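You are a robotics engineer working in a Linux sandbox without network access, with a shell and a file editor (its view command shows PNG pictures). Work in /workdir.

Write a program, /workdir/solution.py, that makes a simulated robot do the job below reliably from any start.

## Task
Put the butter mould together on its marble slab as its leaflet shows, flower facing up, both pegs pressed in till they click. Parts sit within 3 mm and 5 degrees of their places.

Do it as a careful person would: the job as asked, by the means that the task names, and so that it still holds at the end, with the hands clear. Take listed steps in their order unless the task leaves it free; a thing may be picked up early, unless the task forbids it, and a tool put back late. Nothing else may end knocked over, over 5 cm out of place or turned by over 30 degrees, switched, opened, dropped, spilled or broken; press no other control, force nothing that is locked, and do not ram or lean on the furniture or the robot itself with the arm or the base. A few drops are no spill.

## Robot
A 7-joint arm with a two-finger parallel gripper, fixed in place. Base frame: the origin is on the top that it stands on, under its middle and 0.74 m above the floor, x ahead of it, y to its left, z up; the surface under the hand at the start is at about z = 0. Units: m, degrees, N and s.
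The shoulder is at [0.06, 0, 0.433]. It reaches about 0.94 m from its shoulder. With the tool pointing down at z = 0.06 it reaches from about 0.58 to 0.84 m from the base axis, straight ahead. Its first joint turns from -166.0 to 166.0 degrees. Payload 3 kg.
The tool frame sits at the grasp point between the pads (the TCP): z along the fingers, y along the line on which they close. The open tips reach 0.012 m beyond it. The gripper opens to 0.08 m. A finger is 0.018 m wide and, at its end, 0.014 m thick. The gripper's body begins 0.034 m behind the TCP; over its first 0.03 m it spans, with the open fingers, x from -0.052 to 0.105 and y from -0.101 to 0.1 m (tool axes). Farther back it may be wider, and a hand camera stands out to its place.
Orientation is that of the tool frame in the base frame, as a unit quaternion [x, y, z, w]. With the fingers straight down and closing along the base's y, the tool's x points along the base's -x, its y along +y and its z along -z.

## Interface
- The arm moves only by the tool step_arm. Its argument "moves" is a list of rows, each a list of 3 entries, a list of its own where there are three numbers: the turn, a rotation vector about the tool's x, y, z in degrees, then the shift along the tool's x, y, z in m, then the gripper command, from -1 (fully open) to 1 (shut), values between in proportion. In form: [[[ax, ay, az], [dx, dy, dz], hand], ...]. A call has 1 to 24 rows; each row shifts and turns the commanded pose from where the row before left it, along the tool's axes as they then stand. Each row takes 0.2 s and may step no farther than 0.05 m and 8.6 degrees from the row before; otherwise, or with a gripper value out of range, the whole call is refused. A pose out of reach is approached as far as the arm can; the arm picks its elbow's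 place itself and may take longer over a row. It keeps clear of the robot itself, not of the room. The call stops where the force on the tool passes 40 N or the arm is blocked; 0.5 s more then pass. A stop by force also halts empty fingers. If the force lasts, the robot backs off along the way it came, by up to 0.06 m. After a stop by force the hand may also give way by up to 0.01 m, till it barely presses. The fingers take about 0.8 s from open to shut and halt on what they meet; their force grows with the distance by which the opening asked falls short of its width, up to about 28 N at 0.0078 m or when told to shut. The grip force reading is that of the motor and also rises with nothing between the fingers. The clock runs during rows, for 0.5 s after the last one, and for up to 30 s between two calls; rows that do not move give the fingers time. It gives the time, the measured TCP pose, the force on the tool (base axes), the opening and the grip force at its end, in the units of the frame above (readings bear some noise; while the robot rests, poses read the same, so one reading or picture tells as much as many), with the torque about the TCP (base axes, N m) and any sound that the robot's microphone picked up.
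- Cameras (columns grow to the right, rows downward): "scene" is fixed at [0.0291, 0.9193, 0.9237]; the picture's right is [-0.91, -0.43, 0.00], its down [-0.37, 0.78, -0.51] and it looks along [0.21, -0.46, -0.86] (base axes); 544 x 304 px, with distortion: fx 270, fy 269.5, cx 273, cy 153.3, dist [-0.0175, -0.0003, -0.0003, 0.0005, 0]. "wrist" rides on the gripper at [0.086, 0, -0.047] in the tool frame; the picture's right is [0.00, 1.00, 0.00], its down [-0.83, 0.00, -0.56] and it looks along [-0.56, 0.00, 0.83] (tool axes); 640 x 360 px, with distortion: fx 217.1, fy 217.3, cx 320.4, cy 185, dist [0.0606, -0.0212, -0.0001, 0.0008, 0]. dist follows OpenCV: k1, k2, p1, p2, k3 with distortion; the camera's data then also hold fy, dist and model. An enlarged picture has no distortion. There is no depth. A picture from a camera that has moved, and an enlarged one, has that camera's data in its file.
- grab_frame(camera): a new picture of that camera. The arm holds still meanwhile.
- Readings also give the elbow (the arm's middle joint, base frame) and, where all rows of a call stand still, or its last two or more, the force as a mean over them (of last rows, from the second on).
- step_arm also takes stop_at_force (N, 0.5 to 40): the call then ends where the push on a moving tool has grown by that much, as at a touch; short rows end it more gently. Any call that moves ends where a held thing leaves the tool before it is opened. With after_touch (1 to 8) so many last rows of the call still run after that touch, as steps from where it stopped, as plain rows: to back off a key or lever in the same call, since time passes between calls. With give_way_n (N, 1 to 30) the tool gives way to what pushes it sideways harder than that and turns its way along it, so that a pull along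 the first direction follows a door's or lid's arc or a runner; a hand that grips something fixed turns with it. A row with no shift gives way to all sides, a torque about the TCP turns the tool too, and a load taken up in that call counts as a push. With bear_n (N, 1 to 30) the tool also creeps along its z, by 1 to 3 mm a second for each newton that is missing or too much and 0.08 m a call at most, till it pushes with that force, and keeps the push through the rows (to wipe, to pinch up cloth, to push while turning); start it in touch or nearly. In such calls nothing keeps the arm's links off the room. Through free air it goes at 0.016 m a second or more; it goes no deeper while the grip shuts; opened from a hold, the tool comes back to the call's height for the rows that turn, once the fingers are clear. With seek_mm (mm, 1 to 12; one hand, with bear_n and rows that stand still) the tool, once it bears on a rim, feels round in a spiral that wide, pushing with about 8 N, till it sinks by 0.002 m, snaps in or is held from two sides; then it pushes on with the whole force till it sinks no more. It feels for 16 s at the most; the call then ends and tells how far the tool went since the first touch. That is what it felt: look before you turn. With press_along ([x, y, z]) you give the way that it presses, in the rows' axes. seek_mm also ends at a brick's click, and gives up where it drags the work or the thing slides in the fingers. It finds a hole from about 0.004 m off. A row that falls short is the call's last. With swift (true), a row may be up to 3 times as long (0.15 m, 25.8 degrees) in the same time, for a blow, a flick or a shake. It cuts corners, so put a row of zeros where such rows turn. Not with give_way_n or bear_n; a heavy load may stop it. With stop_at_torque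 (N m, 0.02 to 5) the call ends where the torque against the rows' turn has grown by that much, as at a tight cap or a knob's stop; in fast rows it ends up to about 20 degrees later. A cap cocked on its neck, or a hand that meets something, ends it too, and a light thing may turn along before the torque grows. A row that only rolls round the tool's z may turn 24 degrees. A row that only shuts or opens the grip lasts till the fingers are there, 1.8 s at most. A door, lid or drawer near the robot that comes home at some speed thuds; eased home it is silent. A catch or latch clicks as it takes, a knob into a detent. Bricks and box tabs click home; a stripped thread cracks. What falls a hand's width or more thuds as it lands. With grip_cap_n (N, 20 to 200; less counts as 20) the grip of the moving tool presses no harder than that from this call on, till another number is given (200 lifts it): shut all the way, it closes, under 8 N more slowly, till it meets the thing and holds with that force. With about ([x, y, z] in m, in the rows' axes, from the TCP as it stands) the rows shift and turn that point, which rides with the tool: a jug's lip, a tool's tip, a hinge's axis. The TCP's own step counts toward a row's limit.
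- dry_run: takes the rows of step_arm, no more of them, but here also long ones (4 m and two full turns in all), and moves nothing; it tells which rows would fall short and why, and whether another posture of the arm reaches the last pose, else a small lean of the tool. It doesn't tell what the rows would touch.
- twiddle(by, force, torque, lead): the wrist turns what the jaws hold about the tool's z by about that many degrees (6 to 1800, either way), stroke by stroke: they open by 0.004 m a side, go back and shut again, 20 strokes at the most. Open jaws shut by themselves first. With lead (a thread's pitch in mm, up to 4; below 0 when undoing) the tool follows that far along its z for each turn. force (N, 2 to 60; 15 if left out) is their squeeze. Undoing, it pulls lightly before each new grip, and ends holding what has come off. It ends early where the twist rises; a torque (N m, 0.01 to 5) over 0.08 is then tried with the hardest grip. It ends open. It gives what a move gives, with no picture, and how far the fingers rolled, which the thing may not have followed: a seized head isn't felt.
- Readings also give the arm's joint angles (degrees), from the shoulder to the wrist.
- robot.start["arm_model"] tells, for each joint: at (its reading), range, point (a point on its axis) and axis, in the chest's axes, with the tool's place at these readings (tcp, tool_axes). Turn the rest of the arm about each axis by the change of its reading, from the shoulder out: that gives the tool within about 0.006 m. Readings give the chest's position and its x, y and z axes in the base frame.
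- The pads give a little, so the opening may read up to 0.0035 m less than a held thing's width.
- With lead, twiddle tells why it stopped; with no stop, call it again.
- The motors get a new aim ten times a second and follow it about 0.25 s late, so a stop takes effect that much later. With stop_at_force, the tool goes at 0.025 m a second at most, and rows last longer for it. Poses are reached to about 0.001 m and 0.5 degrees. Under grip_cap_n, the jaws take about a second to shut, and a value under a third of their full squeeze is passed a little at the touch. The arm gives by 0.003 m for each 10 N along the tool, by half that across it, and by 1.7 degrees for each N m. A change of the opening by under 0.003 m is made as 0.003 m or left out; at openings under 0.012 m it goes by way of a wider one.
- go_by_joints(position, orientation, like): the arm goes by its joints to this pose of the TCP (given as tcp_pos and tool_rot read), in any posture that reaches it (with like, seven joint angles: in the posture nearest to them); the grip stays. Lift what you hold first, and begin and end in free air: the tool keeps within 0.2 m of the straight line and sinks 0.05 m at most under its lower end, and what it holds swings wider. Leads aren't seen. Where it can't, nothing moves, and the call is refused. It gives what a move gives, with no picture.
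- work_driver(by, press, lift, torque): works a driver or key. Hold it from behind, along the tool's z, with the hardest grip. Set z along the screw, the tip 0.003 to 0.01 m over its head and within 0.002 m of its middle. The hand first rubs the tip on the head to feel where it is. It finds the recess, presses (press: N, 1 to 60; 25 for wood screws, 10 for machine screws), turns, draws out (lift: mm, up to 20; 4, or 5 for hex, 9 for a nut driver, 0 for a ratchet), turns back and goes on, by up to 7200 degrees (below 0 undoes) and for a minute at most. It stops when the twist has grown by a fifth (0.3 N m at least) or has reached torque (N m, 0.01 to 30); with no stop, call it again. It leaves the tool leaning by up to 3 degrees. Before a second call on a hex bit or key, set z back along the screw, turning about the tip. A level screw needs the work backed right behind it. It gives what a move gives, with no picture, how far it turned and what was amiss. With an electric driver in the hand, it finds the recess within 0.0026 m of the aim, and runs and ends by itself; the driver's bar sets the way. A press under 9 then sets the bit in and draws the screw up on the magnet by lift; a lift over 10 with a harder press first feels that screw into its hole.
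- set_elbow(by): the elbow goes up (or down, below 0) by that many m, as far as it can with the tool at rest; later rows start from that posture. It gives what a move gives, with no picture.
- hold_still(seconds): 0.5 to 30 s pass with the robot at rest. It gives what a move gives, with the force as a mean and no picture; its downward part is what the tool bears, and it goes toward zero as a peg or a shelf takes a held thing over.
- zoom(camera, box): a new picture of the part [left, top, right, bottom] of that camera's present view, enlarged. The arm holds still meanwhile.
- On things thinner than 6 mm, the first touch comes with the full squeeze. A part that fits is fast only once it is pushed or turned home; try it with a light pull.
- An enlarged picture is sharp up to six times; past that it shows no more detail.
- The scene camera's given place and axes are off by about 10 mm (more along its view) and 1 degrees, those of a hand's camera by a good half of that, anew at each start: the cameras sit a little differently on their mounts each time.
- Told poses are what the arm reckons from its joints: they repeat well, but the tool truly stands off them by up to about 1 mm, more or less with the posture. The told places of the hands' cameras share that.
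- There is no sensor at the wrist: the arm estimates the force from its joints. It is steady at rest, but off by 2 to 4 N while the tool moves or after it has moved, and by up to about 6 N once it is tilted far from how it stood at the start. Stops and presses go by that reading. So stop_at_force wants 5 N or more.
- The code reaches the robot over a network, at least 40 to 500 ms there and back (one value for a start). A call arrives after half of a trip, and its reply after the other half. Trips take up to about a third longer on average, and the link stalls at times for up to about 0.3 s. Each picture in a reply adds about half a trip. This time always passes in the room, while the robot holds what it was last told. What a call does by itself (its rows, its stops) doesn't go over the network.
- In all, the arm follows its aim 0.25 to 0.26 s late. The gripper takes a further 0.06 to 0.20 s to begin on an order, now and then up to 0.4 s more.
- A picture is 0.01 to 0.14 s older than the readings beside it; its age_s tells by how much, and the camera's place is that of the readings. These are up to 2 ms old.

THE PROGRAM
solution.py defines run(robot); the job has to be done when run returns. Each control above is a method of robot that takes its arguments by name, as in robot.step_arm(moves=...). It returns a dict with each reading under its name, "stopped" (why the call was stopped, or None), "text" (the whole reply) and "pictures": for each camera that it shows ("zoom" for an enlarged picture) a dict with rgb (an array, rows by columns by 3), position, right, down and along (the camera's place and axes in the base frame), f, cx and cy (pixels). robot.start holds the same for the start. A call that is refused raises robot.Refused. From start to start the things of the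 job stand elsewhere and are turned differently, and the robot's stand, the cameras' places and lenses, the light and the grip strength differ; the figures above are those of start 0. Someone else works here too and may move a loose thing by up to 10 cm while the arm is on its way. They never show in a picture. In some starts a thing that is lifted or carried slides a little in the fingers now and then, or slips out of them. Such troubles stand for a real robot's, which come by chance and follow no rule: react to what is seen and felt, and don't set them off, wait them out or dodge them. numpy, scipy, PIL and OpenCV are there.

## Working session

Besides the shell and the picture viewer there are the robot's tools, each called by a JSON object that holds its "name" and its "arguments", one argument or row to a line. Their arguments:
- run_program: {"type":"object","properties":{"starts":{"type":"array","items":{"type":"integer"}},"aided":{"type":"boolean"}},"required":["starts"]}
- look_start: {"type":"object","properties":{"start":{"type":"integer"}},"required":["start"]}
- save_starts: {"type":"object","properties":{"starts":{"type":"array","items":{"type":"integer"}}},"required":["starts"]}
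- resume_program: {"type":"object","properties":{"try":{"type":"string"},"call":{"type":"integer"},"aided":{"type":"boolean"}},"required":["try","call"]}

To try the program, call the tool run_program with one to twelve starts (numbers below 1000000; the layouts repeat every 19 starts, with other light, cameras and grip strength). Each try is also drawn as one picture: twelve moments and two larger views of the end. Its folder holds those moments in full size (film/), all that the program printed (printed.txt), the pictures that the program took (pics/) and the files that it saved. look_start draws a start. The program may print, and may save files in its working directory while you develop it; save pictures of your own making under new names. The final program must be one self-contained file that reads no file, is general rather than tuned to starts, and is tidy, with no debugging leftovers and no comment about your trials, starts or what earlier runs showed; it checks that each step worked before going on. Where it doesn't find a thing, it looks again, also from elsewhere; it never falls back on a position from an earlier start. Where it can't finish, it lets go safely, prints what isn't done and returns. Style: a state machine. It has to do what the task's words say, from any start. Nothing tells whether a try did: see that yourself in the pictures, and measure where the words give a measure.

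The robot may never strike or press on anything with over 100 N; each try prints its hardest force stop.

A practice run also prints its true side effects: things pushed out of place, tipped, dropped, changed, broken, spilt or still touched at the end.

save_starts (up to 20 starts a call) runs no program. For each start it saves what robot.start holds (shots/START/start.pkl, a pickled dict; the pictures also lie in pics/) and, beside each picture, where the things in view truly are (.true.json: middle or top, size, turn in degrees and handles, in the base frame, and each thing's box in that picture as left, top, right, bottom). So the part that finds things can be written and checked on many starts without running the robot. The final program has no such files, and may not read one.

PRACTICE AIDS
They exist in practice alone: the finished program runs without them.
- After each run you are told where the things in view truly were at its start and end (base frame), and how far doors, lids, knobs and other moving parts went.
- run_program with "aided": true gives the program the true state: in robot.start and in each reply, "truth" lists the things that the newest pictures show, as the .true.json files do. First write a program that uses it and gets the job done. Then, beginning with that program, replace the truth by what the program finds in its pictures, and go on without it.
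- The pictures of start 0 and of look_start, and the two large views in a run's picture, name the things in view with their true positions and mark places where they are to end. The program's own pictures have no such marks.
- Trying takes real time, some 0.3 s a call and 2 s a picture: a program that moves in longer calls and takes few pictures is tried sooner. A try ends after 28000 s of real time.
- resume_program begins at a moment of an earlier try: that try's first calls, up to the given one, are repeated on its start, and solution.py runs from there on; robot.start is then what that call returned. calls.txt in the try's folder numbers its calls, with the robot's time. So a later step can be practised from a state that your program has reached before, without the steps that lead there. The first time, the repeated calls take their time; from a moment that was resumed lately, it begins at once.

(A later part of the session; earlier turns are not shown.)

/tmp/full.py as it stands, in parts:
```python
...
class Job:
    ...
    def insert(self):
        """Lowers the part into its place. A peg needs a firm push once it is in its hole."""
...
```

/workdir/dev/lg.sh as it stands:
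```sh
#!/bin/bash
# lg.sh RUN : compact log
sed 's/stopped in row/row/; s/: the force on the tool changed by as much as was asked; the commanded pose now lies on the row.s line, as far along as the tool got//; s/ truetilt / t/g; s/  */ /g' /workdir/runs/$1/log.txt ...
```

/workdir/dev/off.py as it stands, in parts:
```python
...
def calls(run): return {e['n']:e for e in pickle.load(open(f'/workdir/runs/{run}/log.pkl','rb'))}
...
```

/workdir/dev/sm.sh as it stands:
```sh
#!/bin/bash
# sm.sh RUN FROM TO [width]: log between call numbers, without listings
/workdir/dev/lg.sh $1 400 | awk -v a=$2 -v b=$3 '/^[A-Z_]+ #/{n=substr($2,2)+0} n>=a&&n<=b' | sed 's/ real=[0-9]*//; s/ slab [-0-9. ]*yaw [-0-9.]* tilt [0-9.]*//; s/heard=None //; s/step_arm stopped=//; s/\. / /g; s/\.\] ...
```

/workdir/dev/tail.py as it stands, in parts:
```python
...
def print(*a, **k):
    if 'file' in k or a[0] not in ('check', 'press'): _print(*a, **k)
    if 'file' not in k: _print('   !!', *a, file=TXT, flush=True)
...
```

View /tmp/a.png

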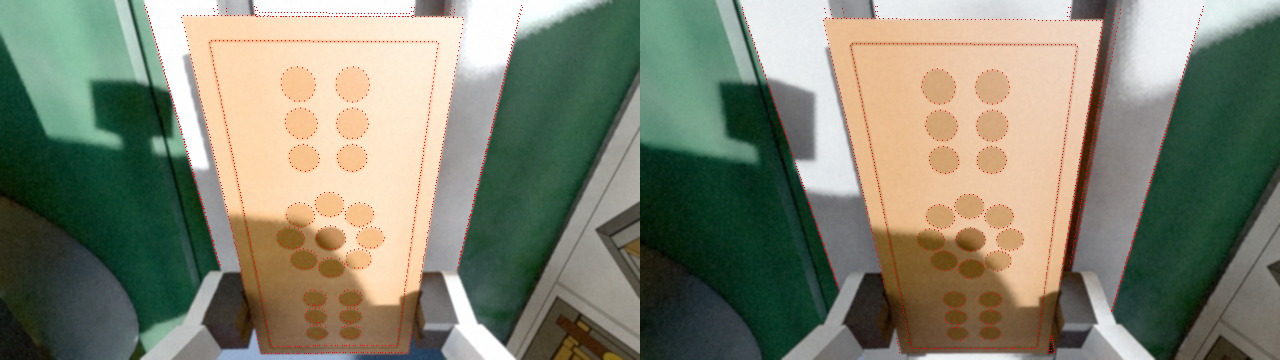

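```bash
cd /workdir/dev; ./sm.sh 025_start15 197 400 175 | grep -v '^ *\(#[0-9]* go_by\|ALIGN\|APPROACH\|INSERT\|width\)' | sed 's/\] \[err.*/]/' | head -70
```

```text
 !! check short board [-0.5 -2.6 1.2] 1.8 0.78 69 63
 plan yoke cost 2.6 hold [ 0 0 33] tilt 4 w 18 drop 3.5 seat q [-99 35 5 153 7 -5 -56] [-34 20 0 162 2 -1 -78]
 yoke 42.2 -353.1 7.0 yaw 135.0 tilt 0.4 [err [ 0.2 1 -1 ] 0 t0]
 #216 sup 0.89 0.65 off [ 0.7 -0.3 44.4] [-0.3 -0.2 -0.3] hold [-0.3 -0.2 32.6] 0.5 [err [-0.6 0.8 -0.9] -0 t0]
 #219 sup 0.89 0.65 off [-0.3 -0.8 24 ] [0.1 0.2 0.1] hold [-0.3 -0.1 32.7] 0.5 [err [-1.1 0.9 -0.9] 0 t0]
 ends [-0.6 0.1 2.2] q [-32 20 -1 162 1 -2 -77]
 !! check yoke [ 0.9 -0.1 0.3] 1.3 0.66 36 16
 plan yoke cost 6.1 hold [15 0 31] tilt 10 w 18 drop 5.5 seat q [-100 41 2 162 -15 -28 -40] [ 9 25 -2 158 137 -7 6]
 #226 posture off [-96.9 19.3 2.7 169.6 -14 -12.7 -39.6] [-100.8 19.3 8.5 169.9 -5.5 -12.7 -46.2]
 yoke 78.0 -317.6 7.2 yaw 135.1 tilt 0.2 [err [ 0 0.4 -0.8] 0 t0]
 #240 sup 0.83 0.65 off [-0.3 0.4 41.6] [0.1 0.4 0.1] hold [14.4 -0.3 31.2] 9.7 [err [-1.1 0.8 0.6] 0 t0]
 #243 sup 0.80 0.62 off [-0.3 -0.3 22.5] [-0.3 -0.2 0.2] hold [14.5 -0.2 31.4] 10.0 [err [-0.7 0.6 -0.5] 0 t0]
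 ends [-0.5 -0.2 1.9] q [ 6 25 0 158 136 -8 8]
 !! check yoke [-0.3 -0 1.6] 0.5 0.67 37 24
 plan peg cost 2.5 hold [ 0 0 89] tilt 1 w 18 drop 9 seat q [ -82 26 -2 148 -1 5 -142] [ -33 19 -1 162 -0 -1 -106]
 peg 104.9 -417.0 8.1 yaw 1.1 tilt 0.3 [err [-0.9 0.1 0.6] 0 t0]
 #263 sup 0.86 0.55 off [ -0.7 2 100 ] [ 0.7 -0.4 -0.1] hold [-0.4 -0.4 89 ] 0.9 [err [-0.7 1 -0.8] 0 t0]
 #264 row 4 f=[-1.6, 0.6, 0.1] tcp=[ 347.5 -191.3 195.4] w=17.9 q=[ -38 -1 4 166 -3 16 -104]
 #267 sup 0.88 0.59 off [-1.5 0.6 81.9] [ 0.3 -0.1 -0.2] hold [-0.5 -0.5 89 ] 0.9 [err [-0.9 1 -0.1] 0 t0]
 #268 row 3 f=[-2.2, -0.7, 2.6] tcp=[ 347.6 -191.5 195.3] w=17.9 q=[ -38 -1 4 166 -3 16 -104]
 ends [-0.7 0.1 85.6] q [ -38 -2 4 166 -4 16 -103]
 #272 sup 0.86 0.55 off [-2 0.3 85.2] [ 0.1 0.5 -0.3] hold [-0.4 -0.6 88.9] 1.0 [err [-0.7 1.2 -0.9] 0 t1]
 #273 row 1 f=[0.2, 0.2, 0.3] tcp=[ 348.5 -191.2 195.5] w=17.9 q=[ -38 -1 4 166 -4 15 -104]
 #276 sup 0.87 0.58 off [-1.2 -0 81.9] [-0 -0.2 0.3] hold [-0.4 -0.4 88.8] 1.2 [err [-1.2 1.1 -0 ] 0 t1]
 #277 row 2 f=[0.4, 0.7, 1.4] tcp=[ 348.7 -191.3 195.4] w=17.9 q=[ -38 -1 4 166 -4 15 -104]
 ends [-0.8 -0.1 84.3] q [ -38 -2 4 166 -4 15 -104]
 #281 sup 0.87 0.55 off [-1.2 -0.2 84.3] [-0 -0.1 0.3] hold [-0.4 -0.4 88.8] 1.1 [err [-1.2 0.7 -0.6] 0 t1]
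 #282 row 3 f=[-0.5, 1.1, 0.3] tcp=[ 348.9 -191.1 195.2] w=17.9 q=[ -38 -1 4 166 -4 14 -104]
 !! insert: the peg does not go into its place
INSPECT #283 t=566
 !! check yoke [-0.6 -1.3 2.2] 3.2 0.79 94 -4
 !! check yoke [ 1.2 -0.5 2.4] 4.3 0.69 84 -18
 !! inspect: a yoke is not in its place
 plan peg cost 0.1 hold [-0.4 -0.4 88.8] tilt 0 w 18 drop 0.0 rest 380.0 330.0 0.0 yaw 45.9 tilt 0.0 q [ -70 -15 44 167 25 26 -186] [ 47 31 -1 141 -4 9 -56]
PUT_DOWN #294 t=588
 #295 row 13 f=[-1.9, 1.0, -0.5] tcp=[381.3 328.7 88.5] w=17.9 q=[ 46 31 -0 141 -6 9 -55]
SEARCH #297 t=594
 yoke 241.5 -152.3 23.1 yaw 133.2 tilt 1.2 [err [ 3.7 -82.4 -54.9] -90 t9]
 peg 140.0 -381.1 8.1 yaw 0.6 tilt 0.1 [err [-0.9 0.8 0.6] 0 t0]
 peg 380.7 329.7 -0.3 yaw 45.7 tilt 0.1 [err [-25.2 49.8 45.2] 0 t86]
 plunger 237.5 -277.8 7.2 yaw 163.2 tilt 0.3 [err [-2.3 0.3 -0.8] 0 t0]
MAKE_ROOM #305 t=606
 !! make_room: there is no way to take the yoke
SEARCH #305 t=606
 peg 140.0 -381.1 8.1 yaw 0.6 tilt 0.1 [err [-0.9 0.8 0.6] 0 t0]
 peg 380.7 329.7 -0.3 yaw 45.7 tilt 0.1 [err [-25.2 49.8 45.2] 0 t86]
 plunger 237.7 -277.6 7.5 yaw 163.3 tilt 0.4 [err [-2 0.7 -0.5] 0 t0]
SEARCH #312 t=644
 yoke 265.0 -196.9 23.6 yaw 133.4 tilt 1.1 [err [-84.8 -7.8 -54.4] -90 t9]
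 peg 139.9 -380.8 7.9 yaw 0.8 tilt 0.3 [err [-0.8 1.1 0.4] 0 t0]
 peg 380.7 329.7 -0.3 yaw 45.7 tilt 0.1 [err [-25.2 49.8 45.2] 0 t86]
 plunger 238.2 -276.9 7.0 yaw 163.4 tilt 0.2 [err [-1.7 1 -1 ] 0 t0]
MAKE_ROOM #334 t=698
 plan plunger cost 0.4 hold [ 0 0 80] tilt 0 w 26 drop 0.0 rest -60.0 -470.0 0.0 yaw 75.7 tilt 0.0 q [-57 25 -0 162 -1 -7 -40] [-104 34 -0 135 0 11 0]
 plunger 239.1 -277.0 7.5 yaw 163.4 tilt 0.1 [err [-0.9 0.9 -0.5] 0 t0]
PUT_DOWN #344 t=744
 #345 row 13 f=[-1.4, 0.9, 2.0] tcp=[ -59.7 -470.9 78.4] w=25.0 q=[-103 34 -1 135 2 11 -2]
MAKE_ROOM #347 t=750
 plan yoke cost 3.9 hold [22.9 -3.7 42.8] tilt 20 w 0 drop 0.0 rest 310.9 -235.4 23.6 yaw 133.4 tilt 1.1 q [-67 29 24 157 82 8 -8] [-40 28 -0 150 76 20 4]
 !! approach: the yoke is not where it was
SEARCH #352 t=771
 peg 139.9 -380.8 7.9 yaw 0.8 tilt 0.3 [err [-0.8 1.1 0.4] 0 t0]
 peg 380.7 329.7 -0.3 yaw 45.7 tilt 0.1 [err [-25.2 49.8 45.2] 0 t86]
 plunger -60.2 -470.1 -1.6 yaw 75.9 tilt 0.2 [err [-0.2 1.8 -1.6] -0 t0]
Traceback (most recent call last):
 File "solution.py", line 2100, in run
 SPY.job.run()
 ~~~~~~~~~~~^^
 File "solution.py", line 1564, in run
 state = state()
```

```bash
cd /workdir/dev; ./sm.sh 025_start26 158 400 175 | grep -v '^ *\(ALIGN\|APPROACH\|INSERT\|width\)' | head -48
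```

```text
 !! check short board [-1.3 0.2 0.7] 0.5 0.95 99 100
 plan yoke cost 3.1 hold [ 0 0 33] tilt 0 w 18 drop 3.5 seat q [-24 39 -19 163 -31 -23 -10] [ 45 22 -0 156 1 2 44]
 yoke 280.2 -170.9 7.1 yaw 0.0 tilt 0.4 [err [ 0.2 -0.8 -0.9] 0 t0]
 #175 sup 0.93 0.78 off [-0.6 -0.2 43.5] [-0.1 0.3 0.2] hold [ 0 -0.1 33 ] 0.2 [err [-0.6 -1 -0.5] 1 t0] [err [ 0 -1.7 -0.5] 0 t0]
 #178 sup 0.92 0.79 off [-0.3 0.4 25.4] [0 0.3 0.2] hold [-0 -0.1 32.9] 0.3 [err [-0.2 -0.5 -0.4] 1 t0] [err [ 0 -1.9 -0.3] 0 t0]
 ends [-0.2 0.3 -0.9] q [ 46 22 -1 156 1 2 44]
 !! check yoke [-0.3 -0.6 -0 ] 1.0 0.89 68 65
 plan yoke cost 3.9 hold [ 0 0 33] tilt 10 w 18 drop 5.5 seat q [-15 35 -14 164 -22 -10 -6] [ 15 16 7 166 13 8 8]
 yoke 279.9 -121.0 7.1 yaw 0.1 tilt 0.6 [err [-0.2 -0.9 -1 ] 0 t0]
 #196 sup 0.95 0.74 off [ 0.2 -0.3 41.3] [0.3 0.8 0.3] hold [-0.9 -0.1 33.8] 9.2 [err [-0.9 -0.9 -1.2] -0 t0] [err [-0.3 -1.4 -1 ] 0 t0]
 #199 sup 0.93 0.80 off [ 0.3 -0.1 22.9] [-0.2 -0.6 -0.1] hold [-0.6 -0.1 33.7] 9.9 [err [-0.3 -0.7 -0.1] 0 t1] [err [-0.3 -1.7 -0.5] 0 t0]
 ends [-0.1 0.3 -0.5] q [ 13 16 8 166 9 7 11]
 !! check yoke [-0.5 -0.1 0.1] 1.1 0.93 77 76
 plan peg cost 2.5 hold [ 0 0 89] tilt 0 w 18 drop 9 seat q [-28 23 -1 159 -2 -2 32] [ 48 21 -1 157 6 2 100]
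 peg 369.8 -171.0 8.7 yaw 0.4 tilt 0.5 [err [-0.4 -0.5 1.2] 0 t0]
 #217 sup 0.82 0.74 off [ 1.3 -1.9 97.3] [-0.5 -0.7 -0 ] hold [-0.3 0.4 91.2] 0.8 [err [-0.6 -0.9 -0.5] 0 t1] [err [-0.3 -1.5 0.7] 0 t0]
 #221 sup 0.82 0.74 off [-0.1 0 81.4] [ 0 -0.1 -0 ] hold [-0.3 0.5 91.3] 0.9 [err [-0.3 -1.2 -0.4] 0 t1] [err [-0.4 -1.1 0.6] 0 t0]
 ends [ 0.6 -0.3 2.5] q [ 45 19 0 157 5 4 101]
PRESS #225 t=486
 !! press 0 [ -0.3 -0.3 -16.2]
 plan peg cost 3.4 hold [ 0 0 89] tilt 10 w 18 drop 12 seat q [ -9 22 -13 158 -26 7 -26] [ 21 14 -2 166 -9 10 -2]
 peg 369.8 -120.9 8.1 yaw -1.9 tilt 0.1 [err [-1.2 -0.8 0.6] 0 t0]
 !! align: the mould does not look as it should
INSPECT #243 t=519
 !! inspect: the slab is not where it was
SURVEY #249 t=532
 [err [202.8 134.5 -0.8] -81 t0]
INSPECT #264 t=557
 !! inspect: there is no place to look from
 !! choose: there is no way to bring the peg to its place
 !! choose: there is no way to bring the peg to its place
 !! choose: there is no way to bring the peg to its place
 !! choose: there is no way to bring the peg to its place
 !! choose: there is no way to bring the peg to its place
 !! choose: there is no way to bring the peg to its place
WIND_UP #264 t=557
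 #269 row 12 f=[-0.3, 0.0, 1.7] tcp=[ 40.9 469.1 88.9] w=17.6 q=[ 92 32 0 133 -13 25 -18]
 !! not done: a peg is not in its place
 !! not done: a plunger is not in its place
cost {'go_by_joints': [83, 1262, 286], 'grab_frame': [31, 172, 0], 'zoom': [55, 314, 0], 'step_arm': [84, 1581, 320], 'dry_run': [19, 56, 0]}
```

```bash
cd /workdir/dev; cat > tr.py <<'E'
from off import *
run,lo,hi=sys.argv[1],int(sys.argv[2]),int(sys.argv[3]);keys=sys.argv[4:]
C=calls(run);last=None
for n,e in C.items():
    if lo<=n<=hi:
        r=e['reply'];T=r.get('truth') or [];T=T if isinstance(T,list) else T['things']
        s=' | '.join('%s %s y%s t%s'%(t['name'].split()[-2][:4]+t['name'].split()[-1][:3],' '.join('%d'%round(x*1e3) for x in t['centre']),t.get('yaw'),t.get('tilt')) for t in T if any(k in t['name'] for k in keys))
        if s and s!=last: print(n,e['call'][:4],e.get('pic',{}).get('state',''),s.replace('.0',''));last=s
E
python tr.py 025_start15 100 230 'long' | cut -c1-130; python tr.py 025_start26 215 250 peg slab yoke | cut -c1-200; python - <<'E'
import sys; sys.path.insert(0,'/workdir/dev')
from off import *
C=calls('025_start26')
for n in range(221,236):
    e=C[n];r=e['reply'];print(n,e['call'],len(e['args'].get('moves',[])),np.round(np.multiply(r.get('tcp_pos',[0]),1e3)),r.get('force'),r.get('gripper_width'),str(r.get('stopped'))[:40],r.get('heard'))
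E
```

```text
100 zoom align moulboa 319 -108 101 y133 t0 | moulboa 536 36 47 y35 t0
101 step  moulboa 317 -109 80 y133 t0 | moulboa 536 36 47 y35 t0
102 grab align moulboa 317 -108 80 y133 t0 | moulboa 536 36 47 y35 t0
104 step  moulboa 318 -109 55 y133 t0 | moulboa 536 36 47 y35 t0
138 step  moulboa 318 -109 55 y133 t0 | moulboa 536 36 92 y35 t0
139 go_b  moulboa 318 -109 55 y133 t0 | moulboa 335 -199 237 y-33 t6
140 go_b  moulboa 318 -109 55 y133 t0 | moulboa 268 -156 100 y-47 t0
142 grab align moulboa 318 -109 55 y133 t0 | moulboa 268 -156 101 y-47 t0
144 step  moulboa 318 -109 55 y133 t0 | moulboa 268 -154 80 y-47 t0
146 zoom align moulboa 318 -109 55 y133 t0 | moulboa 268 -154 81 y-47 t0
147 step  moulboa 318 -109 55 y133 t0 | moulboa 268 -154 80 y-47 t1
150 step  moulboa 318 -109 55 y133 t0 | moulboa 269 -154 80 y-47 t2
153 step  moulboa 318 -109 55 y133 t0 | moulboa 268 -155 81 y-46 t1
156 step  moulboa 318 -109 55 y133 t0 | moulboa 268 -155 55 y-47 t0
175 step  moulboa 317 -108 55 y133 t0 | moulboa 265 -158 55 y-47 t7
176 step  moulboa 317 -108 55 y133 t0 | moulboa 264 -158 55 y-47 t8
220 step  moulboa 316 -109 55 y133 t2 | moulboa 264 -158 55 y-47 t9
221 step  moulboa 317 -108 55 y133 t0 | moulboa 265 -157 55 y-47 t7
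215 grab align marbsla 329 185 12 y90 t0 | walnyok 329 102 86 y-90 t0 | walnyok 329 267 86 y-90 t0 | boxwpeg 371 -120 60 y-180 t0 | boxwpeg 329 265 176 y-180 t1
218 step  marbsla 329 185 12 y90 t0 | walnyok 329 102 86 y-90 t0 | walnyok 329 267 86 y-90 t0 | boxwpeg 371 -120 60 y-180 t0 | boxwpeg 328 267 160 y-180 t1
222 step  marbsla 329 185 12 y90 t0 | walnyok 329 102 86 y-90 t0 | walnyok 328 267 86 y-90 t0 | boxwpeg 371 -120 60 y-180 t0 | boxwpeg 328 267 139 y-180 t1
223 step  marbsla 329 185 12 y90 t0 | walnyok 329 103 86 y-90 t0 | walnyok 329 267 86 y-90 t0 | boxwpeg 371 -120 60 y-180 t0 | boxwpeg 329 267 82 y-180 t1
224 step  marbsla 329 185 12 y90 t0 | walnyok 328 102 86 y-90 t0 | walnyok 327 266 86 y-90 t1 | boxwpeg 371 -120 60 y-180 t0 | boxwpeg 328 266 82 y-180 t4
225 step  marbsla 326 185 12 y92 t0 | walnyok 329 102 86 y-88 t0 | walnyok 324 266 86 y-88 t0 | boxwpeg 371 -120 60 y-180 t0 | boxwpeg 324 265 143 y-180 t1
226 step  marbsla 326 185 12 y92 t0 | walnyok 333 104 87 y-88 t0 | walnyok 328 268 87 y-88 t0 | boxwpeg 371 -120 60 y-180 t0 | boxwpeg 328 267 143 y-180 t1
227 go_b  marbsla 326 185 12 y92 t0 | walnyok 333 104 87 y-88 t0 | walnyok 328 268 87 y-88 t0 | boxwpeg 371 -120 60 y-180 t0 | boxwpeg 329 267 128 y-135 t1
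228 step  marbsla 326 185 12 y92 t0 | walnyok 332 104 87 y-88 t0 | walnyok 328 267 87 y-88 t0 | boxwpeg 371 -120 60 y-180 t0 | boxwpeg 329 267 80 y-135 t1
229 step  marbsla 326 185 12 y92 t0 | walnyok 332 104 87 y-88 t0 | walnyok 328 268 87 y-88 t0 | boxwpeg 371 -120 60 y-180 t0 | boxwpeg 328 267 130 y-135 t1
230 step  marbsla 326 185 12 y92 t0 | walnyok 331 103 86 y-88 t0 | walnyok 327 267 87 y-88 t7 | boxwpeg 371 -120 60 y-180 t0 | boxwpeg 326 261 132 y-136 t7
231 go_b  marbsla 342 182 12 y83 t0 | walnyok 331 101 86 y-97 t0 | walnyok 353 270 93 y-97 t81 | boxwpeg 371 -120 60 y-180 t0 | boxwpeg 346 229 101 y174 t81
237 step  marbsla 342 182 12 y83 t0 | walnyok 331 101 86 y-97 t0 | walnyok 353 270 93 y-97 t81 | boxwpeg 370 -120 105 y-180 t0 | boxwpeg 346 229 101 y174 t81
238 go_b  marbsla 342 182 12 y83 t0 | walnyok 331 101 86 y-97 t0 | walnyok 353 270 93 y-97 t81 | boxwpeg 299 -20 135 y-172 t11 | boxwpeg 346 229 101 y174 t81
239 go_b  marbsla 342 182 12 y83 t0 | walnyok 331 101 86 y-97 t0 | walnyok 353 270 93 y-97 t81 | boxwpeg 330 103 179 y-178 t0 | boxwpeg 346 229 101 y174 t81
241 grab align marbsla 342 182 12 y83 t0 | walnyok 331 101 86 y-97 t0 | walnyok 353 270 93 y-97 t81 | boxwpeg 330 103 179 y-177 t0 | boxwpeg 346 229 101 y174 t81
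244 go_b  marbsla 342 182 12 y83 t0 | walnyok 331 101 86 y-97 t0 | walnyok 353 270 93 y-97 t81 | boxwpeg 317 164 212 y-146 t5 | boxwpeg 346 229 101 y174 t81
246 go_b  marbsla 342 182 12 y83 t0 | walnyok 331 101 86 y-97 t0 | walnyok 353 270 93 y-97 t81 | boxwpeg 386 157 200 y-53 t10 | boxwpeg 346 229 101 y174 t81
248 go_b  marbsla 342 182 12 y83 t0 | walnyok 331 101 86 y-97 t0 | walnyok 353 270 93 y-97 t81 | boxwpeg 390 205 200 y-10 t10 | boxwpeg 346 229 101 y174 t81
249 zoom inspect marbsla 342 182 12 y83 t0 | walnyok 331 101 86 y-97 t0 | walnyok 353 270 93 y-97 t81 | boxwpeg 390 204 200 y-10 t10 | boxwpeg 346 229 101 y174 t81
250 go_b  marbsla 342 182 12 y83 t0 | walnyok 331 101 86 y-97 t0 | walnyok 353 270 93 y-97 t81 | boxwpeg 221 360 267 y-60 t17 | boxwpeg 346 229 101 y174 t81
221 zoom 0 [0.] None None None None
222 step_arm 8 [328. 267. 177.] [0.9, -2.0, 0.9] 0.0176 None None
223 step_arm 21 [328. 267. 120.] [1.1, -5.5, 10.6] 0.0176 None None
224 step_arm 1 [329. 267. 119.] [2.9, 1.4, -0.3] 0.0272 None None
225 step_arm 6 [328. 267. 181.] [1.2, -1.2, -1.5] 0.0276 None None
226 step_arm 1 [328. 267. 181.] [0.6, -1.9, -1.5] 0.0176 None None
227 go_by_joints 0 [328. 267. 166.] [1.9, 0.5, -0.4] 0.0175 None None
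228 step_arm 24 [328. 266. 118.] [1.5, -1.2, 0.9] 0.0175 None None
229 step_arm 4 [327. 267. 168.] [1.0, 0.2, -2.4] 0.0175 None None
230 step_arm 1 [327. 267. 168.] [2.2, 0.2, -0.6] 0.0395 None None
231 go_by_joints 0 [ 379. -114.  161.] [1.8, -1.7, -0.4] 0.0395 None None
232 zoom 0 [0.] None None None None
233 step_arm 1 [ 380. -115.  162.] [0.8, -0.6, -0.8] 0.0395 None None
234 dry_run 1 [0.] None None None None
235 step_arm 14 [ 370. -120.   97.] [1.9, -1.8, -1.2] 0.0395 None None
```

```bash
cd /workdir/dev; for s in 9 22; do grep -B1 -A1 "40 N\|passe" ../runs/025_start$s/log.txt | cut -c1-260; done; ./sm.sh 025_start5 148 200 170 | grep -B5 -A12 '!! grip' | grep -v ALIGN; ./sm.sh 025_start18 40 90 330 | grep 'dry_run\|plan\|REFUS\|posture'; ./sm.sh 025_start18 255 345 140 | grep -v '^ *\(ALIGN\|APPROACH\|INSERT\|width\)' | sed 's/\] \[err.*/]/'
```

```text
PRESS #250 t=557 real=3231
   #255 step_arm stopped=stopped in row 24: the force on the tool passed its limit at 40 N (the readings are from after the stop); the commanded pose is now the measured one heard=snap f=[-2.3, 0.2, 1.0] tcp=[ 243.  -168.6  134.5] w=0.0 q=[ -80.   20.   13.  1
   !! press 1 [ 0.2  0.7 -0.6]
PRESS #256 t=529 real=3118
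   #259 step_arm stopped=stopped in row 23: the force on the tool passed its limit at 41 N (the readings are from after the stop); the commanded pose is now the measured one heard=snap f=[0.0, -1.1, 1.7] tcp=[ 271.7 -141.4  135.5] w=0.0 q=[-28.   8.  -5. 167. 
   !! press 1 [ 1.  -0.4  0.6]
 !! check yoke [-0.9 0.3 -0 ] 0.2 0.91 71 67
 plan yoke cost 4.7 hold [-15 0 33] tilt 20 w 18 drop 5.5 seat q [-30 32 -7 159 -55 10 20] [ 21 14 3 168 21 18 0]
APPROACH #173 t=394
 yoke 278.5 -120.1 7.3 yaw -0.0 tilt 0.4 [err [-1.4 -0 -0.7] -0 t0]
 #180 row 14 f=[0.2, 1.0, -0.4] tcp=[ 267.8 -119.9 50.5] w=40.0 q=[-29 30 -6 160 -50 11 17]
 !! grip: the fingers did not close squarely on the yoke
SEARCH #182 t=413
 yoke 275.6 -156.7 8.3 yaw 3.8 tilt 1.1 [err [-2.4 0 0.3] -0 t0]
 peg 367.8 -170.2 7.9 yaw 1.1 tilt 0.3 [err [-2 -0.1 0.4] 0 t0]
 peg 368.5 -120.6 7.7 yaw 0.3 tilt 0.3 [err [-1.8 -0.4 0.2] 0 t0]
 plunger 352.6 -23.3 7.7 yaw 90.0 tilt 0.6 [err [-2 -0.5 -0.3] -0 t0]
 plan yoke cost 4.5 hold [-15 0 33] tilt 20 w 18 drop 5.5 seat q [-19 33 -16 160 -27 5 -10] [ 21 14 3 168 21 18 0]
APPROACH #190 t=427
 yoke 276.0 -157.0 7.3 yaw 3.8 tilt 0.4 [err [-1.9 -0.1 -0.7] -0 t0]
 width 17.2 q [-17 34 -17 160 -26 5 -10]
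 plan flower print cost 5.5 hold [-30 0 17.5] tilt 10 w 54 drop 2 seat q [-114 44 8 146 -147 1 -182] [-38 37 21 164 33 -12 4]
 #50 posture off [-102.6 27.6 -1.7 151.4 -145.3 -11.3 -180.2] [-101.9 27.2 -5 153.2 -136.3 -11.2 -191.9]
 #53 dry_run would fall short: row 1 (row 1: the arm would meet the robot's body; short by 0.007 m and 0.0 degrees; no clear posture reaches the last pose from here; it does with the tool turned by [11.0, 10.0, 3.0] degrees about the base axes)
 plan flower print cost 5.7 hold [-30 0 17.5] tilt 10 w 54 drop 2 seat q [-117 44 9 147 -141 2 -10] [ -32 35 7 166 -4 -12 -146]
 #57 posture off [-101.7 27.4 -4.4 152.5 -138.9 -11.7 -8.4] [ -99.1 26.8 -9.5 155 -127.3 -11.9 -22 ]
 #60 dry_run would fall short: row 1 (row 1: the arm would meet the robot's body; short by 0.005 m and 0.0 degrees; no clear posture reaches the last pose from here; it does with the tool turned by [1.0, 15.0, 2.0] degrees about the base axes)
 plan flower print cost 7.9 hold [-30 0 17.5] tilt 10 w 54 drop 2 seat q [-59 39 -10 154 120 18 -50] [-38 37 21 164 33 -12 4]
 #69 dry_run would fall short: row 1 (row 1: the arm would meet the robot's body; short by 0.01 m and 0.0 degrees; no clear posture reaches the last pose from here; it does with the tool turned by [11.0, 10.0, 3.0] degrees about the base axes)
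 plan flower print cost 6.2 hold [-46 0 17.5] tilt 0 w 54 drop 0 seat q [-115 40 11 150 -146 12 -2] [ -56 39 17 150 -125 13 -42]
 #267 sup 0.93 0.72 off [ 1.4 -0.7 40.2] [ 0.1 -3.9 -0.1] hold [30.7 0 32.2] 33.6 [err [ 1.7 1.2 -0.9] 0 t3]
 #270 sup 0.93 0.71 off [-0.7 0.5 22.3] [-0.3 -0.2 -0 ] hold [30.7 0 32.1] 33.6 [err [ 1.8 0.3 -1 ] 0 t1]
 ends [ 0.2 -0.1 0.3] q [ 9 16 4 165 -22 34 2]
 !! check yoke [-0.3 -0.3 -0 ] 0.3 0.95 72 71
 plan peg cost 3.2 hold [ 0 -4.5 89 ] tilt 10 w 18 drop 9 seat q [ -84 22 2 156 1 13 -174] [ -32 15 9 165 19 9 -166]
 peg 106.2 -337.7 7.8 yaw -2.8 tilt 0.5 [err [ 1.3 -0.2 0.3] 0 t0]
 #289 sup 0.82 0.81 off [-0.4 2.2 99.7] [ 1 -0.2 0.1] hold [-0.1 -4.6 89.3] 9.4 [err [ 0.9 1.3 -0.4] 0 t1]
 #293 sup 0.83 0.78 off [-0.6 1.3 81 ] [0.5 0 0.1] hold [-0.1 -4.7 89.3] 9.3 [err [ 1.2 1 -0 ] 0 t0]
 ends [ 0.5 -0.6 1.7] q [ -30 15 8 166 22 8 -168]
PRESS #297 t=598
 #300 row 23 heard=snap f=[-2.0, 0.6, 7.5] tcp=[ 321.3 -115.4 135 ] w=0.0 q=[ -21 9 -3 168 -5 13 -184]
 !! press 1 [ 2.1 -1.2 0.2]
 plan peg cost 5.9 hold [ 3.9 2.2 89 ] tilt 41 w 18 drop 9 seat q [ -74 25 -4 149 -101 37 -8] [ 17 16 -2 165 -19 39 0]
 peg 67.9 -370.1 7.3 yaw -3.5 tilt 0.4 [err [ 0.3 -0.1 -0.2] 0 t0]
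 #316 sup 0.84 0.75 off [ 3.1 -0.3 102.3] [ 0.1 -1.5 -0.2] hold [ 2.9 1.5 86.1] 40.9 [err [ 1.6 0.7 -0.3] 0 t1]
 #320 sup 0.83 0.78 off [-0.5 -0.5 81.3] [ 0 -0.3 -0.2] hold [ 2.9 1.5 86 ] 40.9 [err [2 0.2 0.2] 0 t1]
 #321 row 4 f=[2.0, -0.3, -1.1] tcp=[235.5 21.7 185.2] w=17.3 q=[ 16 -3 0 169 -14 54 -5]
 ends [-0.1 -0.7 85.2] q [ 16 -6 0 169 -14 57 -6]
 #325 sup 0.83 0.78 off [-0.8 -0.8 85.3] [ 0 -0.4 -0.4] hold [ 2.9 1.5 86 ] 40.9 [err [ 1.9 0.3 -0.6] 0 t1]
 #329 sup 0.85 0.77 off [-1.1 -0.2 81.7] [ 0.4 -0.2 -0.1] hold [ 2.8 1.6 86 ] 41.1 [err [ 1.7 0.5 -0.3] 0 t1]
 #330 row 4 f=[0.3, -1.9, -0.8] tcp=[235.5 21.6 185.6] w=17.3 q=[ 16 -2 0 169 -14 55 -6]
 ends [-1.1 -0.8 84.8] q [ 16 -5 1 169 -14 57 -6]
 #334 sup 0.85 0.78 off [-2.1 -1 84.9] [-0.4 0.5 -0.2] hold [ 2.9 1.6 86 ] 40.6 [err [ 1.5 0.4 -0.1] 0 t2]
 #338 sup 0.84 0.77 off [-1.3 -0.8 81.2] [-0 0.3 -0.4] hold [ 2.9 1.6 86 ] 40.5 [err [1.9 0.3 0.2] 0 t1]
 #339 row 4 f=[0.1, -1.5, -0.5] tcp=[236.1 21.9 185.5] w=17.3 q=[ 16 -2 1 169 -15 54 -6]
 !! insert: the peg does not go into its place
INSPECT #340 t=683
 #348 go_by_joints REFUSED it found no way there; nothing moved [ -37 -13 7 166 -144 -18 -71] [-19 -13 2 165 -78 20 -41]
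 !! check yoke [ 0.5 -0.6 -0 ] 0.7 0.97 163 155
```

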